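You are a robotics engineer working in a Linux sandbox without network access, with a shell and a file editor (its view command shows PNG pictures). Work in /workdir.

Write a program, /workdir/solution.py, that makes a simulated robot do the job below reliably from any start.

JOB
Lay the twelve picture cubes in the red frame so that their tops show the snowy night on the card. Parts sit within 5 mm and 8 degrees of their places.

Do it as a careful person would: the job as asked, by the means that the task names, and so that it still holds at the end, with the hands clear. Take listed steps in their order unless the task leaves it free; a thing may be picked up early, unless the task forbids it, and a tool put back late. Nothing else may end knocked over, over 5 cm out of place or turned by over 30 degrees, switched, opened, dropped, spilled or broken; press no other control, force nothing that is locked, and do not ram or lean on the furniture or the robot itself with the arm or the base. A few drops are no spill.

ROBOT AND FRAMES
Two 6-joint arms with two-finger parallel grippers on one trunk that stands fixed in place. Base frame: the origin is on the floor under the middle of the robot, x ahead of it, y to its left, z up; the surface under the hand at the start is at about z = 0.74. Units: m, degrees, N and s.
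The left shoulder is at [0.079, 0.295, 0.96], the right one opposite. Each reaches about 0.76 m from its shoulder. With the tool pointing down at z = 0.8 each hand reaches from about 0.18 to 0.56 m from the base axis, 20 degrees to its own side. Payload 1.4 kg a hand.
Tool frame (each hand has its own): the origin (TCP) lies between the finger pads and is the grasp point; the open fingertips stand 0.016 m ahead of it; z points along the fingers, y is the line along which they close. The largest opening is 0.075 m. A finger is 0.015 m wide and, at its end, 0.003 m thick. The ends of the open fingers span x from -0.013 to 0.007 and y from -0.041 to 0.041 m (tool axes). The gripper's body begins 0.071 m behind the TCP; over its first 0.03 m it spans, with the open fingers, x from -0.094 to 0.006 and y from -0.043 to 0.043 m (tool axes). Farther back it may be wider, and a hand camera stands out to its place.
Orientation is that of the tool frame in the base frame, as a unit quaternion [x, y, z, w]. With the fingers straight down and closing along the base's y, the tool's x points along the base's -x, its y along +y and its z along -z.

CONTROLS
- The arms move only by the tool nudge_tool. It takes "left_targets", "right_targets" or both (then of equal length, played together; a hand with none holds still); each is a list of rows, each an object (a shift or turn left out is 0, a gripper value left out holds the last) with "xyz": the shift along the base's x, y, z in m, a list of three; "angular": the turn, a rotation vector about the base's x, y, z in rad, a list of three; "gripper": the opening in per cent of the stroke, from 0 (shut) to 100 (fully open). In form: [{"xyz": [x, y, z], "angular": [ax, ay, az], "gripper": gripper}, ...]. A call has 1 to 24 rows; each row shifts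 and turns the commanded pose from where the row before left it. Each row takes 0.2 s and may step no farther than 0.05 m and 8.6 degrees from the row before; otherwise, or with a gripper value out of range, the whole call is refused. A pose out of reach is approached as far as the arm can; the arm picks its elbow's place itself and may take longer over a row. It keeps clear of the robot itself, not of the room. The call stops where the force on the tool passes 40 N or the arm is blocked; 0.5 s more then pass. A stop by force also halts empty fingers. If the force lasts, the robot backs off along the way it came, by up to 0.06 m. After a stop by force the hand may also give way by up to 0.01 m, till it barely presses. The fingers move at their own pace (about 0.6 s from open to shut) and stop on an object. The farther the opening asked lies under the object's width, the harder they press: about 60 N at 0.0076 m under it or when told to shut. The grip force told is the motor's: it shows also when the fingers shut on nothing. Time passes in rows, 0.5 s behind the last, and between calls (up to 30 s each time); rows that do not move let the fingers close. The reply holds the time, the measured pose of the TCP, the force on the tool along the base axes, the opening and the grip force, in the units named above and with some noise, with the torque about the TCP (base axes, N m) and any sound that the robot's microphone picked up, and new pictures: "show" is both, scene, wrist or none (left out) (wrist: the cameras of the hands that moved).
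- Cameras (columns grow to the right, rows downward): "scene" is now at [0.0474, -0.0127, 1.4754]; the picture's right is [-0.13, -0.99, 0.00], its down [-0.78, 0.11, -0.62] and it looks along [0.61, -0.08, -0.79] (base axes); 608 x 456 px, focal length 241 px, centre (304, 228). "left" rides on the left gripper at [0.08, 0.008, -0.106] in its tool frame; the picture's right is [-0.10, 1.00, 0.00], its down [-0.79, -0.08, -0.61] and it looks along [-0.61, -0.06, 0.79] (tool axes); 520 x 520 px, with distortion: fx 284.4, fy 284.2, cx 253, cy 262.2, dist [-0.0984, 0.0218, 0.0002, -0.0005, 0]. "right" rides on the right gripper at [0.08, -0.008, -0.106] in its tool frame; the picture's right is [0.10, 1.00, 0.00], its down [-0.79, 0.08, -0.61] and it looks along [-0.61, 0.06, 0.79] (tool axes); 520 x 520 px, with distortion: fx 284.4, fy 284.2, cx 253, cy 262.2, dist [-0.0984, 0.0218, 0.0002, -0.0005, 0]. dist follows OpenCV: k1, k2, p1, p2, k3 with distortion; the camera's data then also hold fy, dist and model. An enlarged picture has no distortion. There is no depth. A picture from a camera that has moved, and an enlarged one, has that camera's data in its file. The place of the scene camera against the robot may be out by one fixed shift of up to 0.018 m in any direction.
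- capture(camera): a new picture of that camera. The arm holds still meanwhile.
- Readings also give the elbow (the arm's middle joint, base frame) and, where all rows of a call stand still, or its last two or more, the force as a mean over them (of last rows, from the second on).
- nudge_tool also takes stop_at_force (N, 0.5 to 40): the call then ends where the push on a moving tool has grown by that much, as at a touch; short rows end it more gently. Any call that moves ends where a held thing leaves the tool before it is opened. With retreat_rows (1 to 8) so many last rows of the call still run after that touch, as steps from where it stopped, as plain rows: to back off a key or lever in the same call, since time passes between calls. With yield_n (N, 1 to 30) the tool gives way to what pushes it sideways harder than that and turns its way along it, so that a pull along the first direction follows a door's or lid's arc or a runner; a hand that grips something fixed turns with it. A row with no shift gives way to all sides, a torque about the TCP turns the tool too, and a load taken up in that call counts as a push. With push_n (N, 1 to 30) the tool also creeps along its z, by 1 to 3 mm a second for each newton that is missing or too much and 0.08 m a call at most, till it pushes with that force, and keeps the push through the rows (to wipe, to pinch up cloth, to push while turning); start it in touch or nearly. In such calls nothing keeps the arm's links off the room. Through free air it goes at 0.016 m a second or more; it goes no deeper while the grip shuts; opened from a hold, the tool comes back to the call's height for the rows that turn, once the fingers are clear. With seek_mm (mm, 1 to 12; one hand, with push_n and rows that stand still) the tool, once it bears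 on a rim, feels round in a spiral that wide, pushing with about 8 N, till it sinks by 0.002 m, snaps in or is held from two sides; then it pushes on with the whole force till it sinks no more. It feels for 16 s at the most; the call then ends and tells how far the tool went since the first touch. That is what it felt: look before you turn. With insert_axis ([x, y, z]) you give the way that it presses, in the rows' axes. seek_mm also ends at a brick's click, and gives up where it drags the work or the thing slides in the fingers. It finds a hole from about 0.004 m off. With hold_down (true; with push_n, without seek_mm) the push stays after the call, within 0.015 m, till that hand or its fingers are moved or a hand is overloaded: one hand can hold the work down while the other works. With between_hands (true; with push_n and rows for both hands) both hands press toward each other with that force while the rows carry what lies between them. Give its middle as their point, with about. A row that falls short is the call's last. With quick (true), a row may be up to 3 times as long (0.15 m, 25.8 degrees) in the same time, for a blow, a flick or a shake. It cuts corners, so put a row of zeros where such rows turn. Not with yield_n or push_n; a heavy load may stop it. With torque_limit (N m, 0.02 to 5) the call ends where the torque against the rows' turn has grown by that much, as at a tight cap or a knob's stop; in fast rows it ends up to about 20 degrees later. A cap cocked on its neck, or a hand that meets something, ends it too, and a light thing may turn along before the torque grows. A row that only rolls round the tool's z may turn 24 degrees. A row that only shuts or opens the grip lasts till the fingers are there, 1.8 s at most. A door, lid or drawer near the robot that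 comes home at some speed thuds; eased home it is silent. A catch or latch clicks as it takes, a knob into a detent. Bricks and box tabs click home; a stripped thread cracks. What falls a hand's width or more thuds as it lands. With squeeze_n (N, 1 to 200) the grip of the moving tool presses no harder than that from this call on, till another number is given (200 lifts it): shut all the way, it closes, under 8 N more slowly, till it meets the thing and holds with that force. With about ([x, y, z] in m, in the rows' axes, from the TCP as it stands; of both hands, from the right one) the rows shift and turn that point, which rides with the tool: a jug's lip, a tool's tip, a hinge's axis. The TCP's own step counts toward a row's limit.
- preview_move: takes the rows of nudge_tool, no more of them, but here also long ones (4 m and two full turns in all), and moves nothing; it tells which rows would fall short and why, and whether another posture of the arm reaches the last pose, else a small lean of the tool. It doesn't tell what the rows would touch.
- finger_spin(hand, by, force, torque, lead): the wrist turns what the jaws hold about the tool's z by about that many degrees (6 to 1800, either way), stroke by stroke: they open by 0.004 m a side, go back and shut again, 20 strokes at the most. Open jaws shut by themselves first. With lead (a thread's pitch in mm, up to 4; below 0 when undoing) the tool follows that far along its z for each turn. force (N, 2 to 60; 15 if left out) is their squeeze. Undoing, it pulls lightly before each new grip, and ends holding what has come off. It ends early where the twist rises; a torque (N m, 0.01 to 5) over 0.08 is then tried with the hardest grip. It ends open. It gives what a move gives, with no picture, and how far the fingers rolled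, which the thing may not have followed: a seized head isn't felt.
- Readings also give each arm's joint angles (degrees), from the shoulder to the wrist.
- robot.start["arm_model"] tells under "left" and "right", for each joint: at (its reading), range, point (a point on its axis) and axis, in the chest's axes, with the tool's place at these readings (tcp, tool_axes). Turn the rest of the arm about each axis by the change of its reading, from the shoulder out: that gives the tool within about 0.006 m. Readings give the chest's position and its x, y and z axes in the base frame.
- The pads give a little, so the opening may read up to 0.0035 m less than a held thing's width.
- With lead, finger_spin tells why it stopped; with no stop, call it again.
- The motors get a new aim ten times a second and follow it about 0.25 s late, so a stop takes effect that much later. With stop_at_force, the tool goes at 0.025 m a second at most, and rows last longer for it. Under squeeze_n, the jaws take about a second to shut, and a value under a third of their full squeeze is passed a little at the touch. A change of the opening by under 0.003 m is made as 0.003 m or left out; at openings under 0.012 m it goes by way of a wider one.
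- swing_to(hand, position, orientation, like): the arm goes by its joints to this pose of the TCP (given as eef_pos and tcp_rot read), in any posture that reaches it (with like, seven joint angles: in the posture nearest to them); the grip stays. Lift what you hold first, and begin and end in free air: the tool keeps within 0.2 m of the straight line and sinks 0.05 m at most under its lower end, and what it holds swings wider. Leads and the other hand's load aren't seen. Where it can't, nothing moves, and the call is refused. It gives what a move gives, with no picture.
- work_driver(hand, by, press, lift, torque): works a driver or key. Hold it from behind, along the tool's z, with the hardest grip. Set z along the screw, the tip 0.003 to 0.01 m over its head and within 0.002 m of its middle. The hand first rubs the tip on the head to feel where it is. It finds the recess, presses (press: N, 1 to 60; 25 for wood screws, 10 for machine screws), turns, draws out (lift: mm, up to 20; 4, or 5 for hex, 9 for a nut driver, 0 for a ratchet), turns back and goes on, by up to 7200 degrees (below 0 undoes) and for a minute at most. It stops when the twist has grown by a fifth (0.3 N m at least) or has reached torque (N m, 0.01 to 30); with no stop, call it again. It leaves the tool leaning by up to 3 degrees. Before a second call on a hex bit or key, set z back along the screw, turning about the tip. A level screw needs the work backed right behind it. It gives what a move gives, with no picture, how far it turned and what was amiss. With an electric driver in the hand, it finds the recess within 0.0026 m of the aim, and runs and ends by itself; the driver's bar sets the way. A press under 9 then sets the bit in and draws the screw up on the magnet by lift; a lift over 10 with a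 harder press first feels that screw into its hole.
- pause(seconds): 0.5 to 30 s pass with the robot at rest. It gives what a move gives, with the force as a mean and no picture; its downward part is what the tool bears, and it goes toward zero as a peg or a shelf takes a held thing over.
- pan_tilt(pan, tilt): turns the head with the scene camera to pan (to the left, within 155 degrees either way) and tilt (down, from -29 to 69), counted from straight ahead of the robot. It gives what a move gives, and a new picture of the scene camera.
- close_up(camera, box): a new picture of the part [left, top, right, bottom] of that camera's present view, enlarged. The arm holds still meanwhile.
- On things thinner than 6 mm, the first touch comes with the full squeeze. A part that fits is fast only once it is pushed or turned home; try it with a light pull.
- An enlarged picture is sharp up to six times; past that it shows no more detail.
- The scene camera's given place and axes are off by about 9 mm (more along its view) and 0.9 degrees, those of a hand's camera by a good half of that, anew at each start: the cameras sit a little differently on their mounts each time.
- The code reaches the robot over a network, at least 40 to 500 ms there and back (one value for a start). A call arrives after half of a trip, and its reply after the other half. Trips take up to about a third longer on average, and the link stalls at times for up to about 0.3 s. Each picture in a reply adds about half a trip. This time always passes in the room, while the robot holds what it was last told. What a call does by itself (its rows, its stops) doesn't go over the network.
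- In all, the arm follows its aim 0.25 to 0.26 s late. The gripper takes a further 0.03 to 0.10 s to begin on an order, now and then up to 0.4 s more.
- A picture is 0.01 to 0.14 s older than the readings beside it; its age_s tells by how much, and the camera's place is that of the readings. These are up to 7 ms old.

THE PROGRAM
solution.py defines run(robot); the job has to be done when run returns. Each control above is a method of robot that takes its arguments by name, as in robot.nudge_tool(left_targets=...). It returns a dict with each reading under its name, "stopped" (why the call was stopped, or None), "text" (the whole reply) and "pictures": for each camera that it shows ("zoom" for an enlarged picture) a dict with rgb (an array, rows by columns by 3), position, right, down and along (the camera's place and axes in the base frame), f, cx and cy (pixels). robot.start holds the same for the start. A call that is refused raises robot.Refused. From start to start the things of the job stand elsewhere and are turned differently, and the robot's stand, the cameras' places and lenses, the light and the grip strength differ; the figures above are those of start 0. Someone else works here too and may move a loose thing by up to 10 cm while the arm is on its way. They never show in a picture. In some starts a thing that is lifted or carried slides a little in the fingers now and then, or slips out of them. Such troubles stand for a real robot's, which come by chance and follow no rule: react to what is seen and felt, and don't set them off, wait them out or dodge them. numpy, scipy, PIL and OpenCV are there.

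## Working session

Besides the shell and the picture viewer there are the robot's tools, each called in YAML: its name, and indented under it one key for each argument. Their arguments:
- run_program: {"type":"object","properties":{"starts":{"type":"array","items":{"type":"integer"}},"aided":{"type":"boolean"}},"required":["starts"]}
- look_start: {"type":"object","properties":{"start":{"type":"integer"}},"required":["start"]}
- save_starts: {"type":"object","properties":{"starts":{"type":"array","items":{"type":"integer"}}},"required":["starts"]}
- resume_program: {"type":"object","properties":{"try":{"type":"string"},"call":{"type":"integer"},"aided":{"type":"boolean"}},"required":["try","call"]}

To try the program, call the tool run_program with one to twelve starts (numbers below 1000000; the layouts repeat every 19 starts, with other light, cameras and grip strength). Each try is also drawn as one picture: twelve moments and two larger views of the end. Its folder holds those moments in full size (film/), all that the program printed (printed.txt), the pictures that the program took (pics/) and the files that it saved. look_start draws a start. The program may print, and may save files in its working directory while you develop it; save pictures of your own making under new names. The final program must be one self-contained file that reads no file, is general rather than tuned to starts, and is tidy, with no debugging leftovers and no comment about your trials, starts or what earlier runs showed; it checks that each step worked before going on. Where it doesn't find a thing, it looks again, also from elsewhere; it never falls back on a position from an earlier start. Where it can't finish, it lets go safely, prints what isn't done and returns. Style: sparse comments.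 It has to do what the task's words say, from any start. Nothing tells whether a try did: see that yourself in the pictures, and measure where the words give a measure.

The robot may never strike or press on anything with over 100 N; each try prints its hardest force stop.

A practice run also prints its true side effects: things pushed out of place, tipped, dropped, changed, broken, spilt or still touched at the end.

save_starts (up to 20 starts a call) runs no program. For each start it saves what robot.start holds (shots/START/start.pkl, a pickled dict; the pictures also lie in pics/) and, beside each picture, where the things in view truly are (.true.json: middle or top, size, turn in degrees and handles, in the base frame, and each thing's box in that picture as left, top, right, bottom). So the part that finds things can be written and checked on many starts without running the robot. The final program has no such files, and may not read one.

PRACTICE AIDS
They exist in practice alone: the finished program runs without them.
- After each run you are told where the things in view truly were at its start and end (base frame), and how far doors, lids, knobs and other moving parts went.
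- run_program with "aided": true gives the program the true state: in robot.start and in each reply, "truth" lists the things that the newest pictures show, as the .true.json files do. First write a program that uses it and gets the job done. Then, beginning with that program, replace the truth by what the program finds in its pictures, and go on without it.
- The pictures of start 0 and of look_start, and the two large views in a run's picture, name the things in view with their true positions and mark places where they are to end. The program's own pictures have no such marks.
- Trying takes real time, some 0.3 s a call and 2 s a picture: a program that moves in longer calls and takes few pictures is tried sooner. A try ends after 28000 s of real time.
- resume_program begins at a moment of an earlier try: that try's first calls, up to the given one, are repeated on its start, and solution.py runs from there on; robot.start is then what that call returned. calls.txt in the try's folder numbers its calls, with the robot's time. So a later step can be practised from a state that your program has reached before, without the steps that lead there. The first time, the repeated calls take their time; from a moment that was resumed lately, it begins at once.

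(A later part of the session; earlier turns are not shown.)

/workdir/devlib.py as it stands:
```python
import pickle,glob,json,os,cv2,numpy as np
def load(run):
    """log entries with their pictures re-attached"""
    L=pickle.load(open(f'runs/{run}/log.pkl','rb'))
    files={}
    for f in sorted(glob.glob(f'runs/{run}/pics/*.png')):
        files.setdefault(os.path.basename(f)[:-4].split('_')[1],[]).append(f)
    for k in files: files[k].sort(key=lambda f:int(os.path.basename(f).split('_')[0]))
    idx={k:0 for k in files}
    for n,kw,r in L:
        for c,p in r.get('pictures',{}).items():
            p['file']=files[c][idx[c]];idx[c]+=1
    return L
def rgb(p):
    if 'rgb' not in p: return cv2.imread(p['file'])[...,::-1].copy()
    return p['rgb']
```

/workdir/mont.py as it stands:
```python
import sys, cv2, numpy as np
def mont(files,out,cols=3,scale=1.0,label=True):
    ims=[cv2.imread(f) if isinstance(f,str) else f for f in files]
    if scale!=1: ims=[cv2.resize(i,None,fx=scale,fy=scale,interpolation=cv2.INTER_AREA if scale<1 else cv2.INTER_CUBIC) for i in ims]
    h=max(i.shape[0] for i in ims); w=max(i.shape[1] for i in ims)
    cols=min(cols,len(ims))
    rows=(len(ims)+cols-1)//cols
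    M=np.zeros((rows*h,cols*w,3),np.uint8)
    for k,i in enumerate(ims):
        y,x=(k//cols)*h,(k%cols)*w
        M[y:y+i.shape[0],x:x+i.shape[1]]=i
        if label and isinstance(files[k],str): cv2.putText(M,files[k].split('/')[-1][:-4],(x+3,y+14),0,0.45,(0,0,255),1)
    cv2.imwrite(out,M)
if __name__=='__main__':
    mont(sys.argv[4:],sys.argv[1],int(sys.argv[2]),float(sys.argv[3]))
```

```bash
cd /workdir && cat runs/013_start102/printed.txt | cut -c1-600; awk '$1>=165 && $1<=262' runs/013_start102/dev.txt | cut -c1-260
```

```text
All twelve cubes lie in the frame and show the card.
troubles: [(68, 'FORCED'), (148, 'FORCED'), (191, 'a cube is not where it was'), (212, 'a cube is not where it was'), (233, 'a cube is not where it was'), (288, 'FORCED'), (436, 'a cube is not where it was'), (456, 'a cube is not where it was'), (476, 'a cube is not where it was')] cpu 151
165 frame 0.77 [ 0.7  1.1 -1.7  0.   0.1 -0.1]
165 sight 2 0.89 0.6 0.55 [ 0.7  0.5 -0.3 -0.3 -0.   0.7]
165 survey seated [4, 1, 0] 12
165 LOOK 0.7538840740469321 [1000.     0.     0.     0.    57.3    0. ]
166 sight None 0.88 0.0 0.51 [ 0.4  0.6 -1.4 -0.3 -0.1 -1. ]
166 study 7 0.96 [1000.     0.     0.     0.    57.3    0. ]
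166 STEP 2 right 2.81 [ 0.5 -0.2  0.8] 20 [ 0.5 -0.3  0.8]
167 frame 0.8 [ 0.9  0.2 -0.9 -0.1 -0.2 -0.1]
167 sight 2 0.93 0.77 0.52 [ 0.2 -0.8 -0.2  0.1  0.1 -0.7]
168 sight 2 0.89 0.83 0.61 [-0.2 -0.9  0.5  0.2 -0.2  0.1]
168 miss [  1.5  -0.9 -39.2   0.3  -0.4   0.2]
169 sight 2 0.93 0.84 0.76 [ 0.2  0.4 -0.2  0.1  0.  -0.2]
169 miss [ 1.2  0.2  0.7  0.2 -0.3 -0.3]
171 lifted
171 hold 2 0.96 0.95 0.0391 [-0.0043 -0.0001  0.0107] [-0.1 -0.1 -0.1  0.   0.   0.1]
172 hold 2 0.98 0.96 0.0391 [-0.0045 -0.      0.0113] [-0.2  0.1  0.6 -0.1  0.5  0. ]
176 sight 2 0.92 0.89 0.52 [-0.7 -0.5 -0.7 -0.1 -0.2  0.3]
176 STEP 5 right 1.15 [ 0.4 -0.   0.8] 20 None
177 sight 5 0.98 0.97 0.8 [ 0.5  0.9  0.1 -0.4  0.1  0.2]
178 sight 5 0.94 0.93 0.66 [ 0.4  0.1 -0.3 -0.   0.1 -0.3]
178 miss [  0.2   0.7 -22.4   0.1   0.2  -0.2]
179 sight 5 0.93 0.87 0.56 [ 0.5 -0.  -0.1  0.3 -0.  -0.2]
179 miss [ 0.8  0.6  0.8  0.3  0.1 -0.2]
181 lifted
181 hold 5 0.93 0.81 0.0387 [0.002  0.0003 0.0275] [-0.2  0.3  0.1 -0.4 -0.3  0.5]
183 hold 5 0.93 0.83 0.0387 [0.0013 0.0004 0.0284] [-0.8  0.2  1.  -0.2 -0.5 -0. ]
183 frame 0.95 [ 0.9  0.4  0.2  0.2  0.2 -0.2]
183   at [5.9 6. ] 70.5 [-0.4524 -0.5985  0.2735]
183   go [5.1 5.1] 54.0
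184 hold 5 0.98 0.85 0.0387 [0.0012 0.0005 0.0285] [-0.   0.   0.1 -0.1  0.3 -0.1]
184 frame 0.93 [-0.2  0.2  0.1  0.  -0.1  0.1]
184   at [6.1 5.2] 53.8 [ 0.2832 -0.3891  0.0129]
184   go [5.1 5.1] 29.0
185 hold 5 0.91 0.83 0.0387 [0.0025 0.0003 0.027 ] [ 1.3 -0.2 -1.5  0.2  0.9  0. ]
185 frame 0.88 [ 0.3 -1.  -0.1 -0.   0.1 -0.1]
185   at [7.4 4. ] 27.3 [ 1.  -0.3 -0. ]
185   go [3.6 3.8] 21.0
186 hold 5 0.8 0.81 0.0387 [0.0026 0.0003 0.027 ] [ 0.1 -0.1 -0.1  0.1  0.1 -0.1]
186 frame 0.87 [ 0.1  0.1 -0.1  0.1 -0.1  0. ]
186   at [4.4 3.7] 19.8 [ 0.0566 -0.1376 -0.0039]
186   go [-0.3 -0.3] 21.0
187 hold 5 0.8 0.79 0.0387 [0.0029 0.0001 0.0265] [ 0.4 -0.1 -0.5  0.   0.1 -0.2]
187 frame 0.88 [ 0.1  0.2  0.  -0.1 -0.   0. ]
187   at [ 0.4308 -0.0071] 20.4 [-0.0551 -0.2281  0.165 ]
189 frame 0.91 [ 0.5  0.2  1.2  0.1 -0.1 -0. ]
189 PLACED 5 0.9 0.95 [0.6 0.2 0.2 0.7 0.1 0.3]
189 STEP 2 right 3.07 [ 0.6 -0.3  0.8] 50 [ 0.4 -0.   0.8]
191 sight 2 0.22 0.0 0.72 [-21.2  -1.3  -0.   -0.    0.  -12.8]
191 TROUBLE a cube is not where it was
206 frame 0.93 [-2.  -0.3 -0.  -0.1  0.   0.1]
206   in 4 0.97 0.99 [ 1.6 -0.6  0.   0.   0.   0.4]
206   in 1 0.99 0.98 [ 0.9 -1.4 -0.  -0.  -0.   0. ]
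206   in 0 0.97 1.0 [ 1.7 -1.4 -0.  -0.   0.   0. ]
206   in 5 0.98 0.96 [ 0.8 -1.   0.   0.  -0.1  0. ]
206 cubes [(11, [0.499, -0.419]), (9, [0.472, 0.033]), (3, [0.54, 0.136]), (6, [0.329, -0.297]), (10, [0.643, -0.389]), (2, [0.509, -0.356]), (8, [0.546, 0.012]), (None, [0.366, -0.381])]
206 survey seated [4, 1, 0, 5] 12
206 LOOK 0.753892291970896 [1000.     0.     0.     0.    57.3    0. ]
207 sight None 0.91 0.0 0.51 [ 0.1  0.7 -1.1 -0.3 -0.1 -1.1]
207 study 7 0.95 [1000.     0.     0.     0.    57.3    0. ]
207 STEP 8 left 3.78 [0.5 0.  0.8] 50 [ 0.4 -0.   0.8]
210 sight 8 0.95 0.28 0.83 [-2.2  2.6 -0.2  0.1  0.2 -0.1]
211 sight 8 0.96 0.08 0.92 [-0.3  0.  -0.2  0.1 -0.   0.2]
211 miss [  0.6   0.5 -38.4  -0.1  -0.    0.3]
212 sight 8 0.0 0.11 0.98 [-2.  8.  0.  0. -0. -8.]
212 TROUBLE a cube is not where it was
228 frame 0.93 [ 0.   0.  -0.  -0.1  0.   0. ]
228   in 4 0.97 0.99 [ 1.6 -0.6  0.   0.   0.   0.4]
228   in 1 0.99 0.98 [ 0.9 -1.4 -0.  -0.  -0.   0. ]
228   in 0 0.97 1.0 [ 1.7 -1.4 -0.  -0.   0.  -0. ]
228   in 5 0.98 0.96 [ 0.8 -1.   0.   0.  -0.1  0. ]
228 cubes [(11, [0.499, -0.419]), (9, [0.472, 0.033]), (3, [0.54, 0.136]), (6, [0.329, -0.297]), (10, [0.643, -0.389]), (2, [0.509, -0.356]), (8, [0.546, 0.011]), (None, [0.366, -0.381])]
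228 survey seated [4, 1, 0, 5] 12
228 LOOK 0.7538865507750178 [1000.     0.     0.     0.    57.3    0. ]
229 sight None 0.86 0.0 0.51 [ 0.2  0.9 -1.2 -0.1  0.1 -1.1]
229 study 7 0.96 [1000.     0.     0.     0.    57.3    0. ]
229 STEP 8 right 3.85 [0.5 0.  0.8] 50 [ 0.4 -0.   0.8]
231 sight 8 0.94 0.2 0.84 [ 1.6  0.2  1.6  0.2  0.3 -0.6]
232 sight 8 0.91 0.14 0.91 [-0.2  0.8 -0.1 -0.  -0.1 -0.1]
232 miss [  0.5   0.9 -39.1  -0.1  -0.2   0.1]
233 sight 8 0.0 0.0 0.99 [0. 0. 0. 0. 0. 0.]
233 TROUBLE a cube is not where it was
249 frame 0.93 [ 0.   0.   0.  -0.1  0.   0. ]
249   in 4 0.97 0.99 [ 1.6 -0.6  0.   0.   0.   0.3]
249   in 1 0.99 0.98 [ 0.9 -1.4 -0.  -0.  -0.   0. ]
249   in 0 0.97 1.0 [ 1.7 -1.4 -0.  -0.   0.  -0.1]
249   in 5 0.98 0.97 [ 0.8 -1.   0.   0.  -0.1  0. ]
249 cubes [(11, [0.499, -0.419]), (9, [0.472, 0.033]), (3, [0.54, 0.136]), (6, [0.329, -0.297]), (10, [0.643, -0.389]), (2, [0.509, -0.356]), (8, [0.546, 0.011]), (None, [0.366, -0.381])]
249 survey seated [4, 1, 0, 5] 12
249 LOOK 0.7539506370797695 [1000.     0.     0.     0.    57.3    0. ]
250 sight None 0.92 0.0 0.51 [-0.2  0.7 -1.2 -0.3 -0.   0. ]
250 study 7 0.96 [1000.     0.     0.     0.    57.3    0. ]
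250 STEP 2 right 4.54 [ 0.5 -0.4  0.8] 0 [ 0.4 -0.   0.8]
252 sight 2 0.98 0.0 -0.05 [-0.  -0.9  0.3  0.1  0.1 -0.1]
253 sight 2 0.98 0.0 -0.06 [ 0.6  0.1 -0.9  0.2  0.1  0.2]
253 miss [  0.9   0.5 -39.4   0.4  -0.    0.2]
254 sight 2 0.97 0.0 -0.06 [ 0.3  0.7 -0.4  0.3  0.2 -0.3]
254 miss [ 1.4  0.5 -1.3  0.3  0.2 -0.2]
256 lifted
256 hold 2 0.97 0.0 0.0391 [-0.0023 -0.0001  0.0124] [ 0.2 -0.1 -0.1  0.2  0.   0.1]
257 hold 2 0.96 0.0 0.0391 [-0.0023 -0.      0.0123] [ 0.   0.  -0.1  0.1 -0.  -0. ]
261 sight 2 1.0 0.0 -0.05 [-0.  -1.  -0.6  0.2  0.3  0.2]
261 STEP 2 left 2.93 [ 0.4 -0.   0.8] 30 [ 0.4 -0.   0.8]
```

```bash
cd /workdir && awk '$1>=410 && $1<=500' runs/013_start102/dev.txt | cut -c1-260; echo; echo ----; awk '$1>=325 && $1<=375' runs/013_start99/dev.txt | cut -c1-220; cat show.py
```

```text
410 sight 7 1.0 0.95 0.99 [-0.4 -1.3  0.1 -0.1 -0.1 -0.7]
410 miss [ 0.7 -2.  -0.7 -0.2 -0.2 -0.6]
412 lifted
412 hold 7 1.0 0.96 0.0391 [-0.0026  0.      0.0113] [-0.2  0.   0.1  0.2 -0.4 -0.3]
414 hold 7 1.0 0.96 0.0391 [-0.0007 -0.0001  0.0134] [ 1.9 -0.1  2.1  0.   0.3  0.3]
418 sight 7 0.96 0.92 1.0 [ 2.   3.8 -0.3  0.  -0.   0.3]
418 STEP 7 right 0.0 [ 0.4 -0.3  0.8] 0 None
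420 sight 7 0.97 0.99 0.92 [-1.5 -1.6 -0.  -0.   0.2 -0. ]
421 sight 7 0.98 0.98 0.86 [ 0.5  0.3 -0.5  0.   0.2  0.1]
421 miss [  0.6   0.2 -24.3   0.2  -0.1  -0. ]
422 sight 7 0.99 0.96 0.81 [ 0.1  0.1 -0.1  0.1  0.  -0.1]
422 miss [ 1.1 -0.3  0.8  0.1 -0.2  0.1]
424 lifted
424 hold 7 0.96 0.93 0.0387 [-0.0026 -0.0001  0.0255] [ 0.1 -0.1 -0.3  0.2 -0.  -0.4]
425 hold 7 0.98 0.91 0.0387 [-0.0028 -0.0001  0.0257] [-0.1  0.   0.2  0.1  0.  -0. ]
425 frame 0.92 [ 0.2  1.1 -0.7  0.1  0.3  0.3]
425   at [5.  4.5] 70.2 [ 0.0205  0.2603 -0.0489]
425   go [4.5 5.3] 54.0
426 hold 7 0.96 0.91 0.0387 [-0.0027 -0.0001  0.0257] [ 0.   0.  -0.  -0.1  0.   0. ]
426 frame 0.94 [-0.2 -0.4 -0.5 -0.1  0.2 -0.2]
426   at [5.  5.5] 53.0 [-0.1048 -0.0073  0.1499]
426   go [4.5 5.3] 29.0
427 hold 7 0.87 0.93 0.0387 [-0.0025 -0.0001  0.0255] [ 0.2 -0.  -0.2  0.   0.3  0. ]
427 frame 0.95 [-0.   0.9  0.3 -0.   0.1  0. ]
427   at [5.3 4.1] 28.6 [ 0.1624 -0.0833 -0.0899]
427   go [0.6 3.3] 28.0
428 hold 7 0.9 0.92 0.0387 [-0.0025 -0.0001  0.0254] [ 0.   0.  -0.1 -0.1 -0.1 -0. ]
428 frame 0.94 [ 0.2 -0.5 -0.2  0.1  0.1 -0. ]
428   at [1.6 4.1] 28.8 [-0.2166 -0.2271  0.1407]
428   go [0.6 3.3] 21.0
429 hold 7 0.84 0.92 0.0387 [-0.0026 -0.0001  0.0255] [-0.1  0.   0.1  0.  -0.   0.1]
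429 frame 0.94 [ 0.5 -0.5  0.2 -0.  -0.  -0.2]
429   at [1.7 3.8] 19.8 [-0.125 -0.069 -0.058]
429   go [-0.3 -0.3] 21.0
430 hold 7 0.85 0.92 0.0387 [-0.0026 -0.0002  0.0255] [ 0.  -0.1 -0.   0.1 -0.   0. ]
430 frame 0.95 [-0.2  0.7 -0.   0.1  0.   0.1]
430   at [ 0.1 -0.9] 20.5 [-0.1725  0.1062 -0.2183]
432 frame 0.91 [-0.8 -1.  -0.2 -0.1 -0.  -0.1]
432 PLACED 7 0.99 0.94 [ 0.1 -0.2  0.2 -0.2  0.3  0.1]
432 STEP 8 right 4.93 [0.5 0.  0.8] 50 [ 0.4 -0.3  0.8]
434 sight 8 0.93 0.22 0.79 [ 1.8  0.6  1.5  0.   0.3 -0.4]
435 sight 8 0.93 0.23 0.86 [-0.2  0.8 -0.3 -0.1  0.   0.2]
435 miss [  0.2   2.2 -39.2   0.2  -0.    0.3]
436 sight 8 0.0 0.0 0.94 [0. 0. 0. 0. 0. 0.]
436 TROUBLE a cube is not where it was
452 frame 0.93 [ 0.7  0.7 -0.3 -0.   0.   0.2]
452   in 4 0.97 0.98 [ 1.6 -0.6  0.   0.   0.   0.1]
452   in 1 0.99 0.99 [ 1.6 -1.5 -0.  -0.   0.  -0.1]
452   in 0 0.97 1.0 [ 1.6 -1.5 -0.  -0.   0.  -0. ]
452   in 5 0.99 0.98 [ 1.5 -0.8  0.  -0.  -0.  -0.2]
452   in 3 0.98 0.89 [ 1.2 -1.5  0.  -0.  -0.  -0.2]
452   in 6 0.99 0.89 [ 1.6 -1.2 -0.   0.1  0.  -0.1]
452   in 7 0.99 0.93 [ 1.3 -1.2 -0.   0.1 -0.  -0.1]
452   in 2 0.98 0.98 [ 1.6 -1.5 -0.  -0.   0.   0.1]
452 cubes [(9, [0.472, 0.033]), (11, [0.499, -0.419]), (10, [0.643, -0.389]), (8, [0.546, 0.012])]
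452 survey seated [4, 1, 0, 5, 3, 6, 7, 2] 12
452 STEP 8 left 5.05 [0.5 0.  0.8] 50 [ 0.4 -0.   0.8]
454 sight 8 0.95 0.18 0.81 [-2.5  2.7 -0.5 -0.   0.4 -0.3]
455 sight 8 0.9 0.08 0.92 [ 0.6  0.3 -0.2  0.3 -0.2  1.5]
455 miss [  2.   -1.  -36.7  -0.   -0.4   1.4]
456 sight 8 0.0 0.0 0.98 [0. 0. 0. 0. 0. 0.]
456 TROUBLE a cube is not where it was
472 frame 0.93 [-0.1 -0.  -0.  -0.   0.   0. ]
472   in 4 0.97 0.99 [ 1.7 -0.6  0.   0.   0.   0.1]
472   in 1 0.99 0.98 [ 1.6 -1.5 -0.  -0.   0.  -0.1]
472   in 0 0.97 1.0 [ 1.7 -1.5 -0.   0.   0.  -0.1]
472   in 5 0.99 0.98 [ 1.6 -0.8  0.   0.   0.  -0.3]
472   in 3 0.98 0.89 [ 1.2 -1.5  0.  -0.  -0.  -0.2]
472   in 6 0.99 0.87 [ 1.7 -1.2 -0.   0.1  0.  -0.1]
472   in 7 0.99 0.93 [ 1.3 -1.1 -0.   0.1 -0.  -0.1]
472   in 2 0.98 0.98 [ 1.7 -1.5 -0.  -0.   0.   0.1]
472 cubes [(9, [0.472, 0.033]), (11, [0.499, -0.419]), (10, [0.643, -0.389]), (8, [0.546, 0.012])]
472 survey seated [4, 1, 0, 5, 3, 6, 7, 2] 12
472 STEP 8 left 5.29 [0.5 0.  0.8] 50 [ 0.4 -0.   0.8]
474 sight 8 0.89 0.27 0.84 [-2.   3.1 -0.6 -0.1  0.1 -0.8]
475 sight 8 0.94 0.08 0.92 [-0.   0.2 -0.1  0.2  0.   0.8]
475 miss [ -0.2   0.8 -39.    0.3   0.1   0.6]
476 sight 8 0.45 0.11 0.97 [ 6. 10. -0.  0.  0. 12.]
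476 TROUBLE a cube is not where it was
492 frame 0.93 [ 0. -0. -0. -0.  0.  0.]
492   in 4 0.97 0.99 [ 1.7 -0.6  0.   0.   0.   0.1]
492   in 1 0.99 0.99 [ 1.6 -1.5 -0.  -0.   0.  -0.1]
492   in 0 0.97 1.0 [ 1.7 -1.5 -0.  -0.   0.  -0. ]
492   in 5 0.99 0.98 [ 1.6 -0.8  0.  -0.   0.  -0.3]
492   in 3 0.98 0.9 [ 1.2 -1.5  0.  -0.  -0.  -0.2]
492   in 6 0.99 0.88 [ 1.7 -1.2 -0.   0.1  0.  -0.1]
492   in 7 0.99 0.92 [ 1.3 -1.1 -0.   0.1 -0.  -0.1]
492   in 2 0.98 0.98 [ 1.7 -1.4 -0.  -0.   0.   0.1]
492 cubes [(9, [0.472, 0.033]), (11, [0.499, -0.419]), (10, [0.643, -0.389]), (8, [0.546, 0.012])]
492 survey seated [4, 1, 0, 5, 3, 6, 7, 2] 12
492 STEP 8 left 5.33 [0.5 0.  0.8] 40 [ 0.4 -0.   0.8]
494 sight 8 0.89 0.83 0.7 [-1.7  2.3 -1.2 -0.2  0.3 -0.9]
495 sight 8 0.9 0.62 0.81 [-0.1  0.3  0.4  0.3 -0.2  1. ]
495 miss [  0.4  -0.6 -36.9   0.2  -0.5   1.1]
496 sight 8 0.9 0.19 0.91 [-0.8 -0.5 -0.2 -0.1 -0.1 -0.1]
496 miss [ 0.5 -1.3  2.8 -0.3 -0.6  0. ]
497 sight 8 0.91 0.15 0.92 [ 0.4  0.9  0.2  0.1 -0.1 -0.2]
497 miss [ 2.2  0.2  1.1  0.1 -0.2 -0.2]
499 lifted
499 hold 8 0.97 0.86 0.0391 [-0.0074  0.0001  0.0127] [-2.5  0.1  1.3 -0.5 -0.4  0.1]

----
326 lifted
326 hold 0 0.91 0.9 0.0387 [ 0.0042 -0.0002  0.0284] [-0.2 -0.2  0.3  0.3 -0.2 -0.3]
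327 hold 0 1.0 0.88 0.0387 [0.0046 0.     0.0278] [ 0.5  0.2 -0.6 -0.   0.1  0.3]
327 frame 0.84 [-1.5 -0.5  1.8 -0.1  0.2 -0.3]
327   at [2.1 5.9] 66.5 [ 0.5329 -0.4778 -0.1415]
327   go [5.  5.8] 54.0
328 hold 0 1.0 0.89 0.0387 [ 0.0045 -0.      0.028 ] [-0.1 -0.1  0.2 -0.   0.  -0. ]
328 frame 0.85 [ 0.7  1.   0.1  0.1 -0.   0.1]
328   at [6.3 6.7] 50.8 [0.3466 0.1934 0.0547]
328   go [5.  5.8] 54.0
329 hold 0 1.0 0.88 0.0387 [0.0047 0.     0.0277] [ 0.2  0.  -0.2  0.   0.   0. ]
329 frame 0.85 [-0.6 -0.8  0.1  0.  -0.  -0.1]
329   at [4.5 7.3] 52.1 [0.0628 0.0972 0.0983]
329   go [5.  5.8] 29.0
330 hold 0 0.99 0.9 0.0387 [ 0.0047 -0.      0.0276] [ 0.  -0.  -0.1  0.  -0.1 -0.1]
330 frame 0.85 [ 0.2  0.   0.   0.1 -0.1  0.1]
330   at [4.5 6.1] 30.1 [-0.1208 -0.0324  0.0194]
330   go [0.6 0.6] 28.0
331 hold 0 0.99 0.9 0.0387 [ 0.0046 -0.0001  0.0277] [-0.1 -0.1  0.1  0.1 -0.  -0.1]
331 frame 0.85 [-0.2  0.1 -0.1  0.   0.1  0. ]
331   at [0.2 1.2] 29.7 [-0.0488  0.2899 -0.1425]
331   go [0.6 0.6] 19.5
332 hold 0 0.98 0.91 0.0387 [ 0.0046 -0.0001  0.0277] [-0.   0.  -0.  -0.1 -0.1 -0.1]
332 frame 0.84 [ 0.3  0.3 -0.1  0.   0.  -0. ]
332   at [0.5101 0.5397] 21.8 [-0.0035 -0.0942 -0.058 ]
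332   go [0.5101 0.5397] 28.0
333 hold 0 0.99 0.9 0.0387 [ 0.0046 -0.0001  0.0277] [ 0.  -0.   0.   0.1  0.1  0. ]
333 frame 0.84 [ 0.3  0.6 -0.3  0.1 -0.   0.1]
333   at [0.2 1.3] 30.2 [ 0.165   0.2303 -0.1779]
333   go [-0.6 -0.6] 28.0
334 hold 0 0.99 0.91 0.0387 [ 0.0046 -0.0001  0.0278] [-0.1 -0.   0.1  0.1  0.   0.1]
334 frame 0.84 [ 0.   0.3 -0.1  0.1 -0.1  0.1]
334   at [0.1798 0.3309] 33.6 [ 0.0605  0.2716 -0.3054]
334   go [-0.6 -0.6] 28.0
335 hold 0 0.99 0.9 0.0387 [ 0.0047 -0.0001  0.0277] [ 0.1  0.1 -0.1 -0.1  0.   0. ]
335 frame 0.85 [ 0.2 -0.3  0.6 -0.  -0.1  0. ]
335   at [0.2 2.8] 28.4 [ 0.5415  0.0043 -0.0754]
335   go [-0.6 -0.6] 28.0
336 hold 0 0.99 0.91 0.0387 [ 0.0046 -0.0001  0.0277] [-0.1 -0.   0.1 -0.  -0.  -0.1]
336 frame 0.85 [-0.3 -0.2  0.1  0.   0.   0. ]
336   at [0.1 1. ] 25.9 [ 0.2542  0.1473 -0.093 ]
336   go [-0.6 -0.6] 28.0
337 hold 0 0.98 0.91 0.0387 [ 0.0046 -0.0001  0.0278] [-0.  -0.   0.   0.1  0.  -0. ]
337 frame 0.84 [ 0.  -0.1 -0.1 -0.  -0.   0. ]
337   at [0.2 1. ] 29.5 [ 0.3248  0.242  -0.1632]
337   go [-0.6 -0.6] 19.5
338 hold 0 0.99 0.91 0.0387 [ 0.0046 -0.0001  0.0278] [-0.1 -0.   0.1  0.   0.  -0.1]
338 frame 0.84 [ 0.7  0.7 -0.3 -0.1 -0.   0.1]
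338   at [0.2073 0.3611] 24.1 [ 0.0892  0.0918 -0.1867]
338   go [0.2073 0.3611] 28.0
339 hold 0 0.98 0.91 0.0387 [ 0.0046 -0.0001  0.0278] [ 0.  -0.  -0.   0.1  0.1  0. ]
339 frame 0.85 [-0.1  0.3  0.2  0.1  0.  -0. ]
339   at [0.2044 0.6119] 28.9 [ 0.1379  0.2193 -0.1247]
339   go [-1.8 -1.8] 28.0
340 hold 0 0.97 0.9 0.0387 [ 0.0047 -0.0001  0.0277] [ 0.1  0.  -0.1 -0.  -0.   0. ]
340 frame 0.84 [ 0.5 -0.1  0.5 -0.  -0.1 -0.1]
340   at [0.1 0.9] 24.9 [ 0.4703  0.5281 -0.0569]
340   go [-1.8 -1.8] 28.0
341 hold 0 0.99 0.91 0.0387 [ 0.0047 -0.0001  0.0277] [-0. -0.  0.  0.  0.  0.]
341 frame 0.83 [-0.1  0.1 -0.5  0.   0.1  0. ]
341   at [0.0998 0.3344] 31.2 [ 0.5605  0.4178 -0.1033]
341   go [-1.8 -1.8] 28.0
342 hold 0 0.99 0.91 0.0387 [ 0.0046 -0.0002  0.0279] [-0.1 -0.   0.2  0.   0.  -0. ]
342 frame 0.85 [-0.2 -0.1  0.1 -0.  -0.1 -0. ]
342   at [0.1029 0.4294] 27.4 [ 0.4071  0.5155 -0.1022]
342   go [-1.8 -1.8] 19.5
343 hold 0 0.99 0.91 0.0387 [ 0.0045 -0.0002  0.028 ] [-0.1 -0.   0.1 -0.1  0.  -0.1]
343 frame 0.85 [-0.   0.2  0.1  0.1  0.   0. ]
343   at [0.1159 0.2701] 21.5 [ 0.3158  0.3384 -0.049 ]
343   go [0.1159 0.2701] 28.0
344 hold 0 0.99 0.91 0.0387 [ 0.0046 -0.0001  0.0278] [ 0.1  0.  -0.1  0.1 -0.   0.1]
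344 frame 0.83 [-0.5 -0.6 -0.3 -0.1  0.1  0. ]
344   at [0.1417 0.5068] 29.5 [ 0.069   0.1442 -0.2017]
344 TROUBLE the cube does not go down into the frame
347 hold 0 0.99 0.88 0.0387 [ 0.0041 -0.0003  0.0287] [-0.5 -0.2  0.9 -0.1  0.2 -0.1]
351 sight 0 1.0 0.97 0.78 [-2.5  0.7  0.8 -0.1  0.1 -0.2]
365 frame 0.91 [ 1.1 -0.7  0.2  0.   0.1 -0.3]
365   in 11 0.99 0.99 [ 1.7 -0.1 -0.  -0.   0.   0.1]
365   in 9 0.98 0.96 [ 1.8 -0.3 -0.  -0.   0.  -0.1]
365   in 10 0.98 1.0 [ 1.8 -0.1 -0.  -0.   0.   0.1]
365   in 7 0.99 0.88 [ 1.5 -0.  -0.  -0.   0.  -0.1]
365   in 8 0.96 0.9 [ 1.1 -1.   0.  -0.   0.  -0. ]
365   in 4 0.98 0.97 [ 0.9 -1.  -0.  -0.1  0.   0.2]
365   in 3 0.98 0.91 [ 1.3  0.4 -0.  -0.1  0.   0. ]
365   in 2 0.97 0.87 [ 1.5  0.7 -0.   0.   0.1  0.3]
365   in 5 0.99 0.99 [ 1.7 -0.3 -0.   0.   0.  -0. ]
365   in 1 0.99 0.93 [ 1.7 -0.2  0.  -0.1  0.   0.3]
365   in 6 0.99 0.86 [ 1.7 -0.   0.   0.   0.  -0.1]
365 cubes [(0, [0.391, -0.001])]
365 survey seated [11, 9, 10, 7, 8, 4, 3, 2, 5, 1, 6] 12
365 STEP 0 right 0.0 [ 0.4 -0.   0.8] 0 None
367 sight 0 0.95 0.95 0.91 [-0.   0.8  2.1  0.2  0.2  0.3]
368 sight 0 0.98 0.96 0.85 [-0.4  0.2  0.6  0.4  0.2  0.3]
368 miss [  0.2   1.8 -22.4   0.8   0.1   0.4]
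369 sight 0 0.99 0.92 0.81 [-0.2 -0.2 -0.2  0.7  0.2 -0.2]
369 miss [ 1.3 -0.7 -0.7  0.8  0.2 -0.2]
371 lifted
371 hold 0 0.99 0.88 0.0387 [-0.0019  0.0001  0.0279] [-0.9  0.1  0.3  0.2 -0.4 -0. ]
373 hold 0 0.98 0.91 0.0387 [-0.0016  0.0002  0.0274] [ 0.4  0.1 -0.5 -0.2  0.2  0.1]
373 frame 0.82 [ 0.1 -0.3  0.4  0.6  0.1  0. ]
373   at [3.2 5.3] 72.0 [-0.5729  0.6621  0.1407]
373   go [4.8 4.7] 54.0
374 hold 0 0.99 0.91 0.0387 [-0.0015  0.0001  0.0272] [ 0.1 -0.  -0.2  0.  -0.  -0.1]
374 frame 0.81 [-0.4  0.6 -0.3  0.1  0.  -0. ]
374   at [4.9 2.9] 54.9 [-0.2239  0.1815 -0.0196]
374   go [4.8 4.7] 54.0
375 hold 0 0.99 0.91 0.0387 [-0.0015  0.0001  0.0272] [-0.  0.  0. -0. -0. -0.]
375 frame 0.84 [ 0.5  0.4  0.4 -0.1 -0.1  0. ]
375   at [5.8 4.2] 52.2 [-0.1096  0.1866 -0.0085]
375   go [4.8 4.7] 29.0
"""show.py run cols scale call... : pictures of these calls"""
import sys,pickle,cv2,numpy as np,os
from devlib import *
from mont import mont
run=sys.argv[1];L=load(run)
try: D=pickle.load(open(f'runs/{run}/dev.pkl','rb'))
except Exception: D=[]
ims=[]
for c in sys.argv[4:]:
    raw=c.endswith('r');c=int(c.rstrip('r'))
    while not L[c][2].get('pictures'): c-=1
    for p in L[c][2]['pictures'].values():
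        im=cv2.imread(p['file']);s=float(sys.argv[3]);im=cv2.resize(im,None,fx=s,fy=s,interpolation=cv2.INTER_CUBIC if s>1 else cv2.INTER_AREA)
        for n,a,k in D:
            if n==c and a[0]=='draw' and not raw:
                for u,g in zip(k['uv'],k['good']):
                    if np.abs(u).max()<3000: cv2.circle(im,tuple((((u+.5)*s-.5)*16).astype(int)),8,(0,255,0) if g else (255,0,255),-1,cv2.LINE_AA,4)
        cv2.putText(im,str(c),(3,16),0,0.6,(0,0,255),1);ims.append(im)
mont(ims,'v/a.png',int(sys.argv[2]))
```

```bash
cd /workdir && python3 show.py 013_start102 3 1 210r 211r 212r 232r 233r 496r
```

```text
(no output)
```

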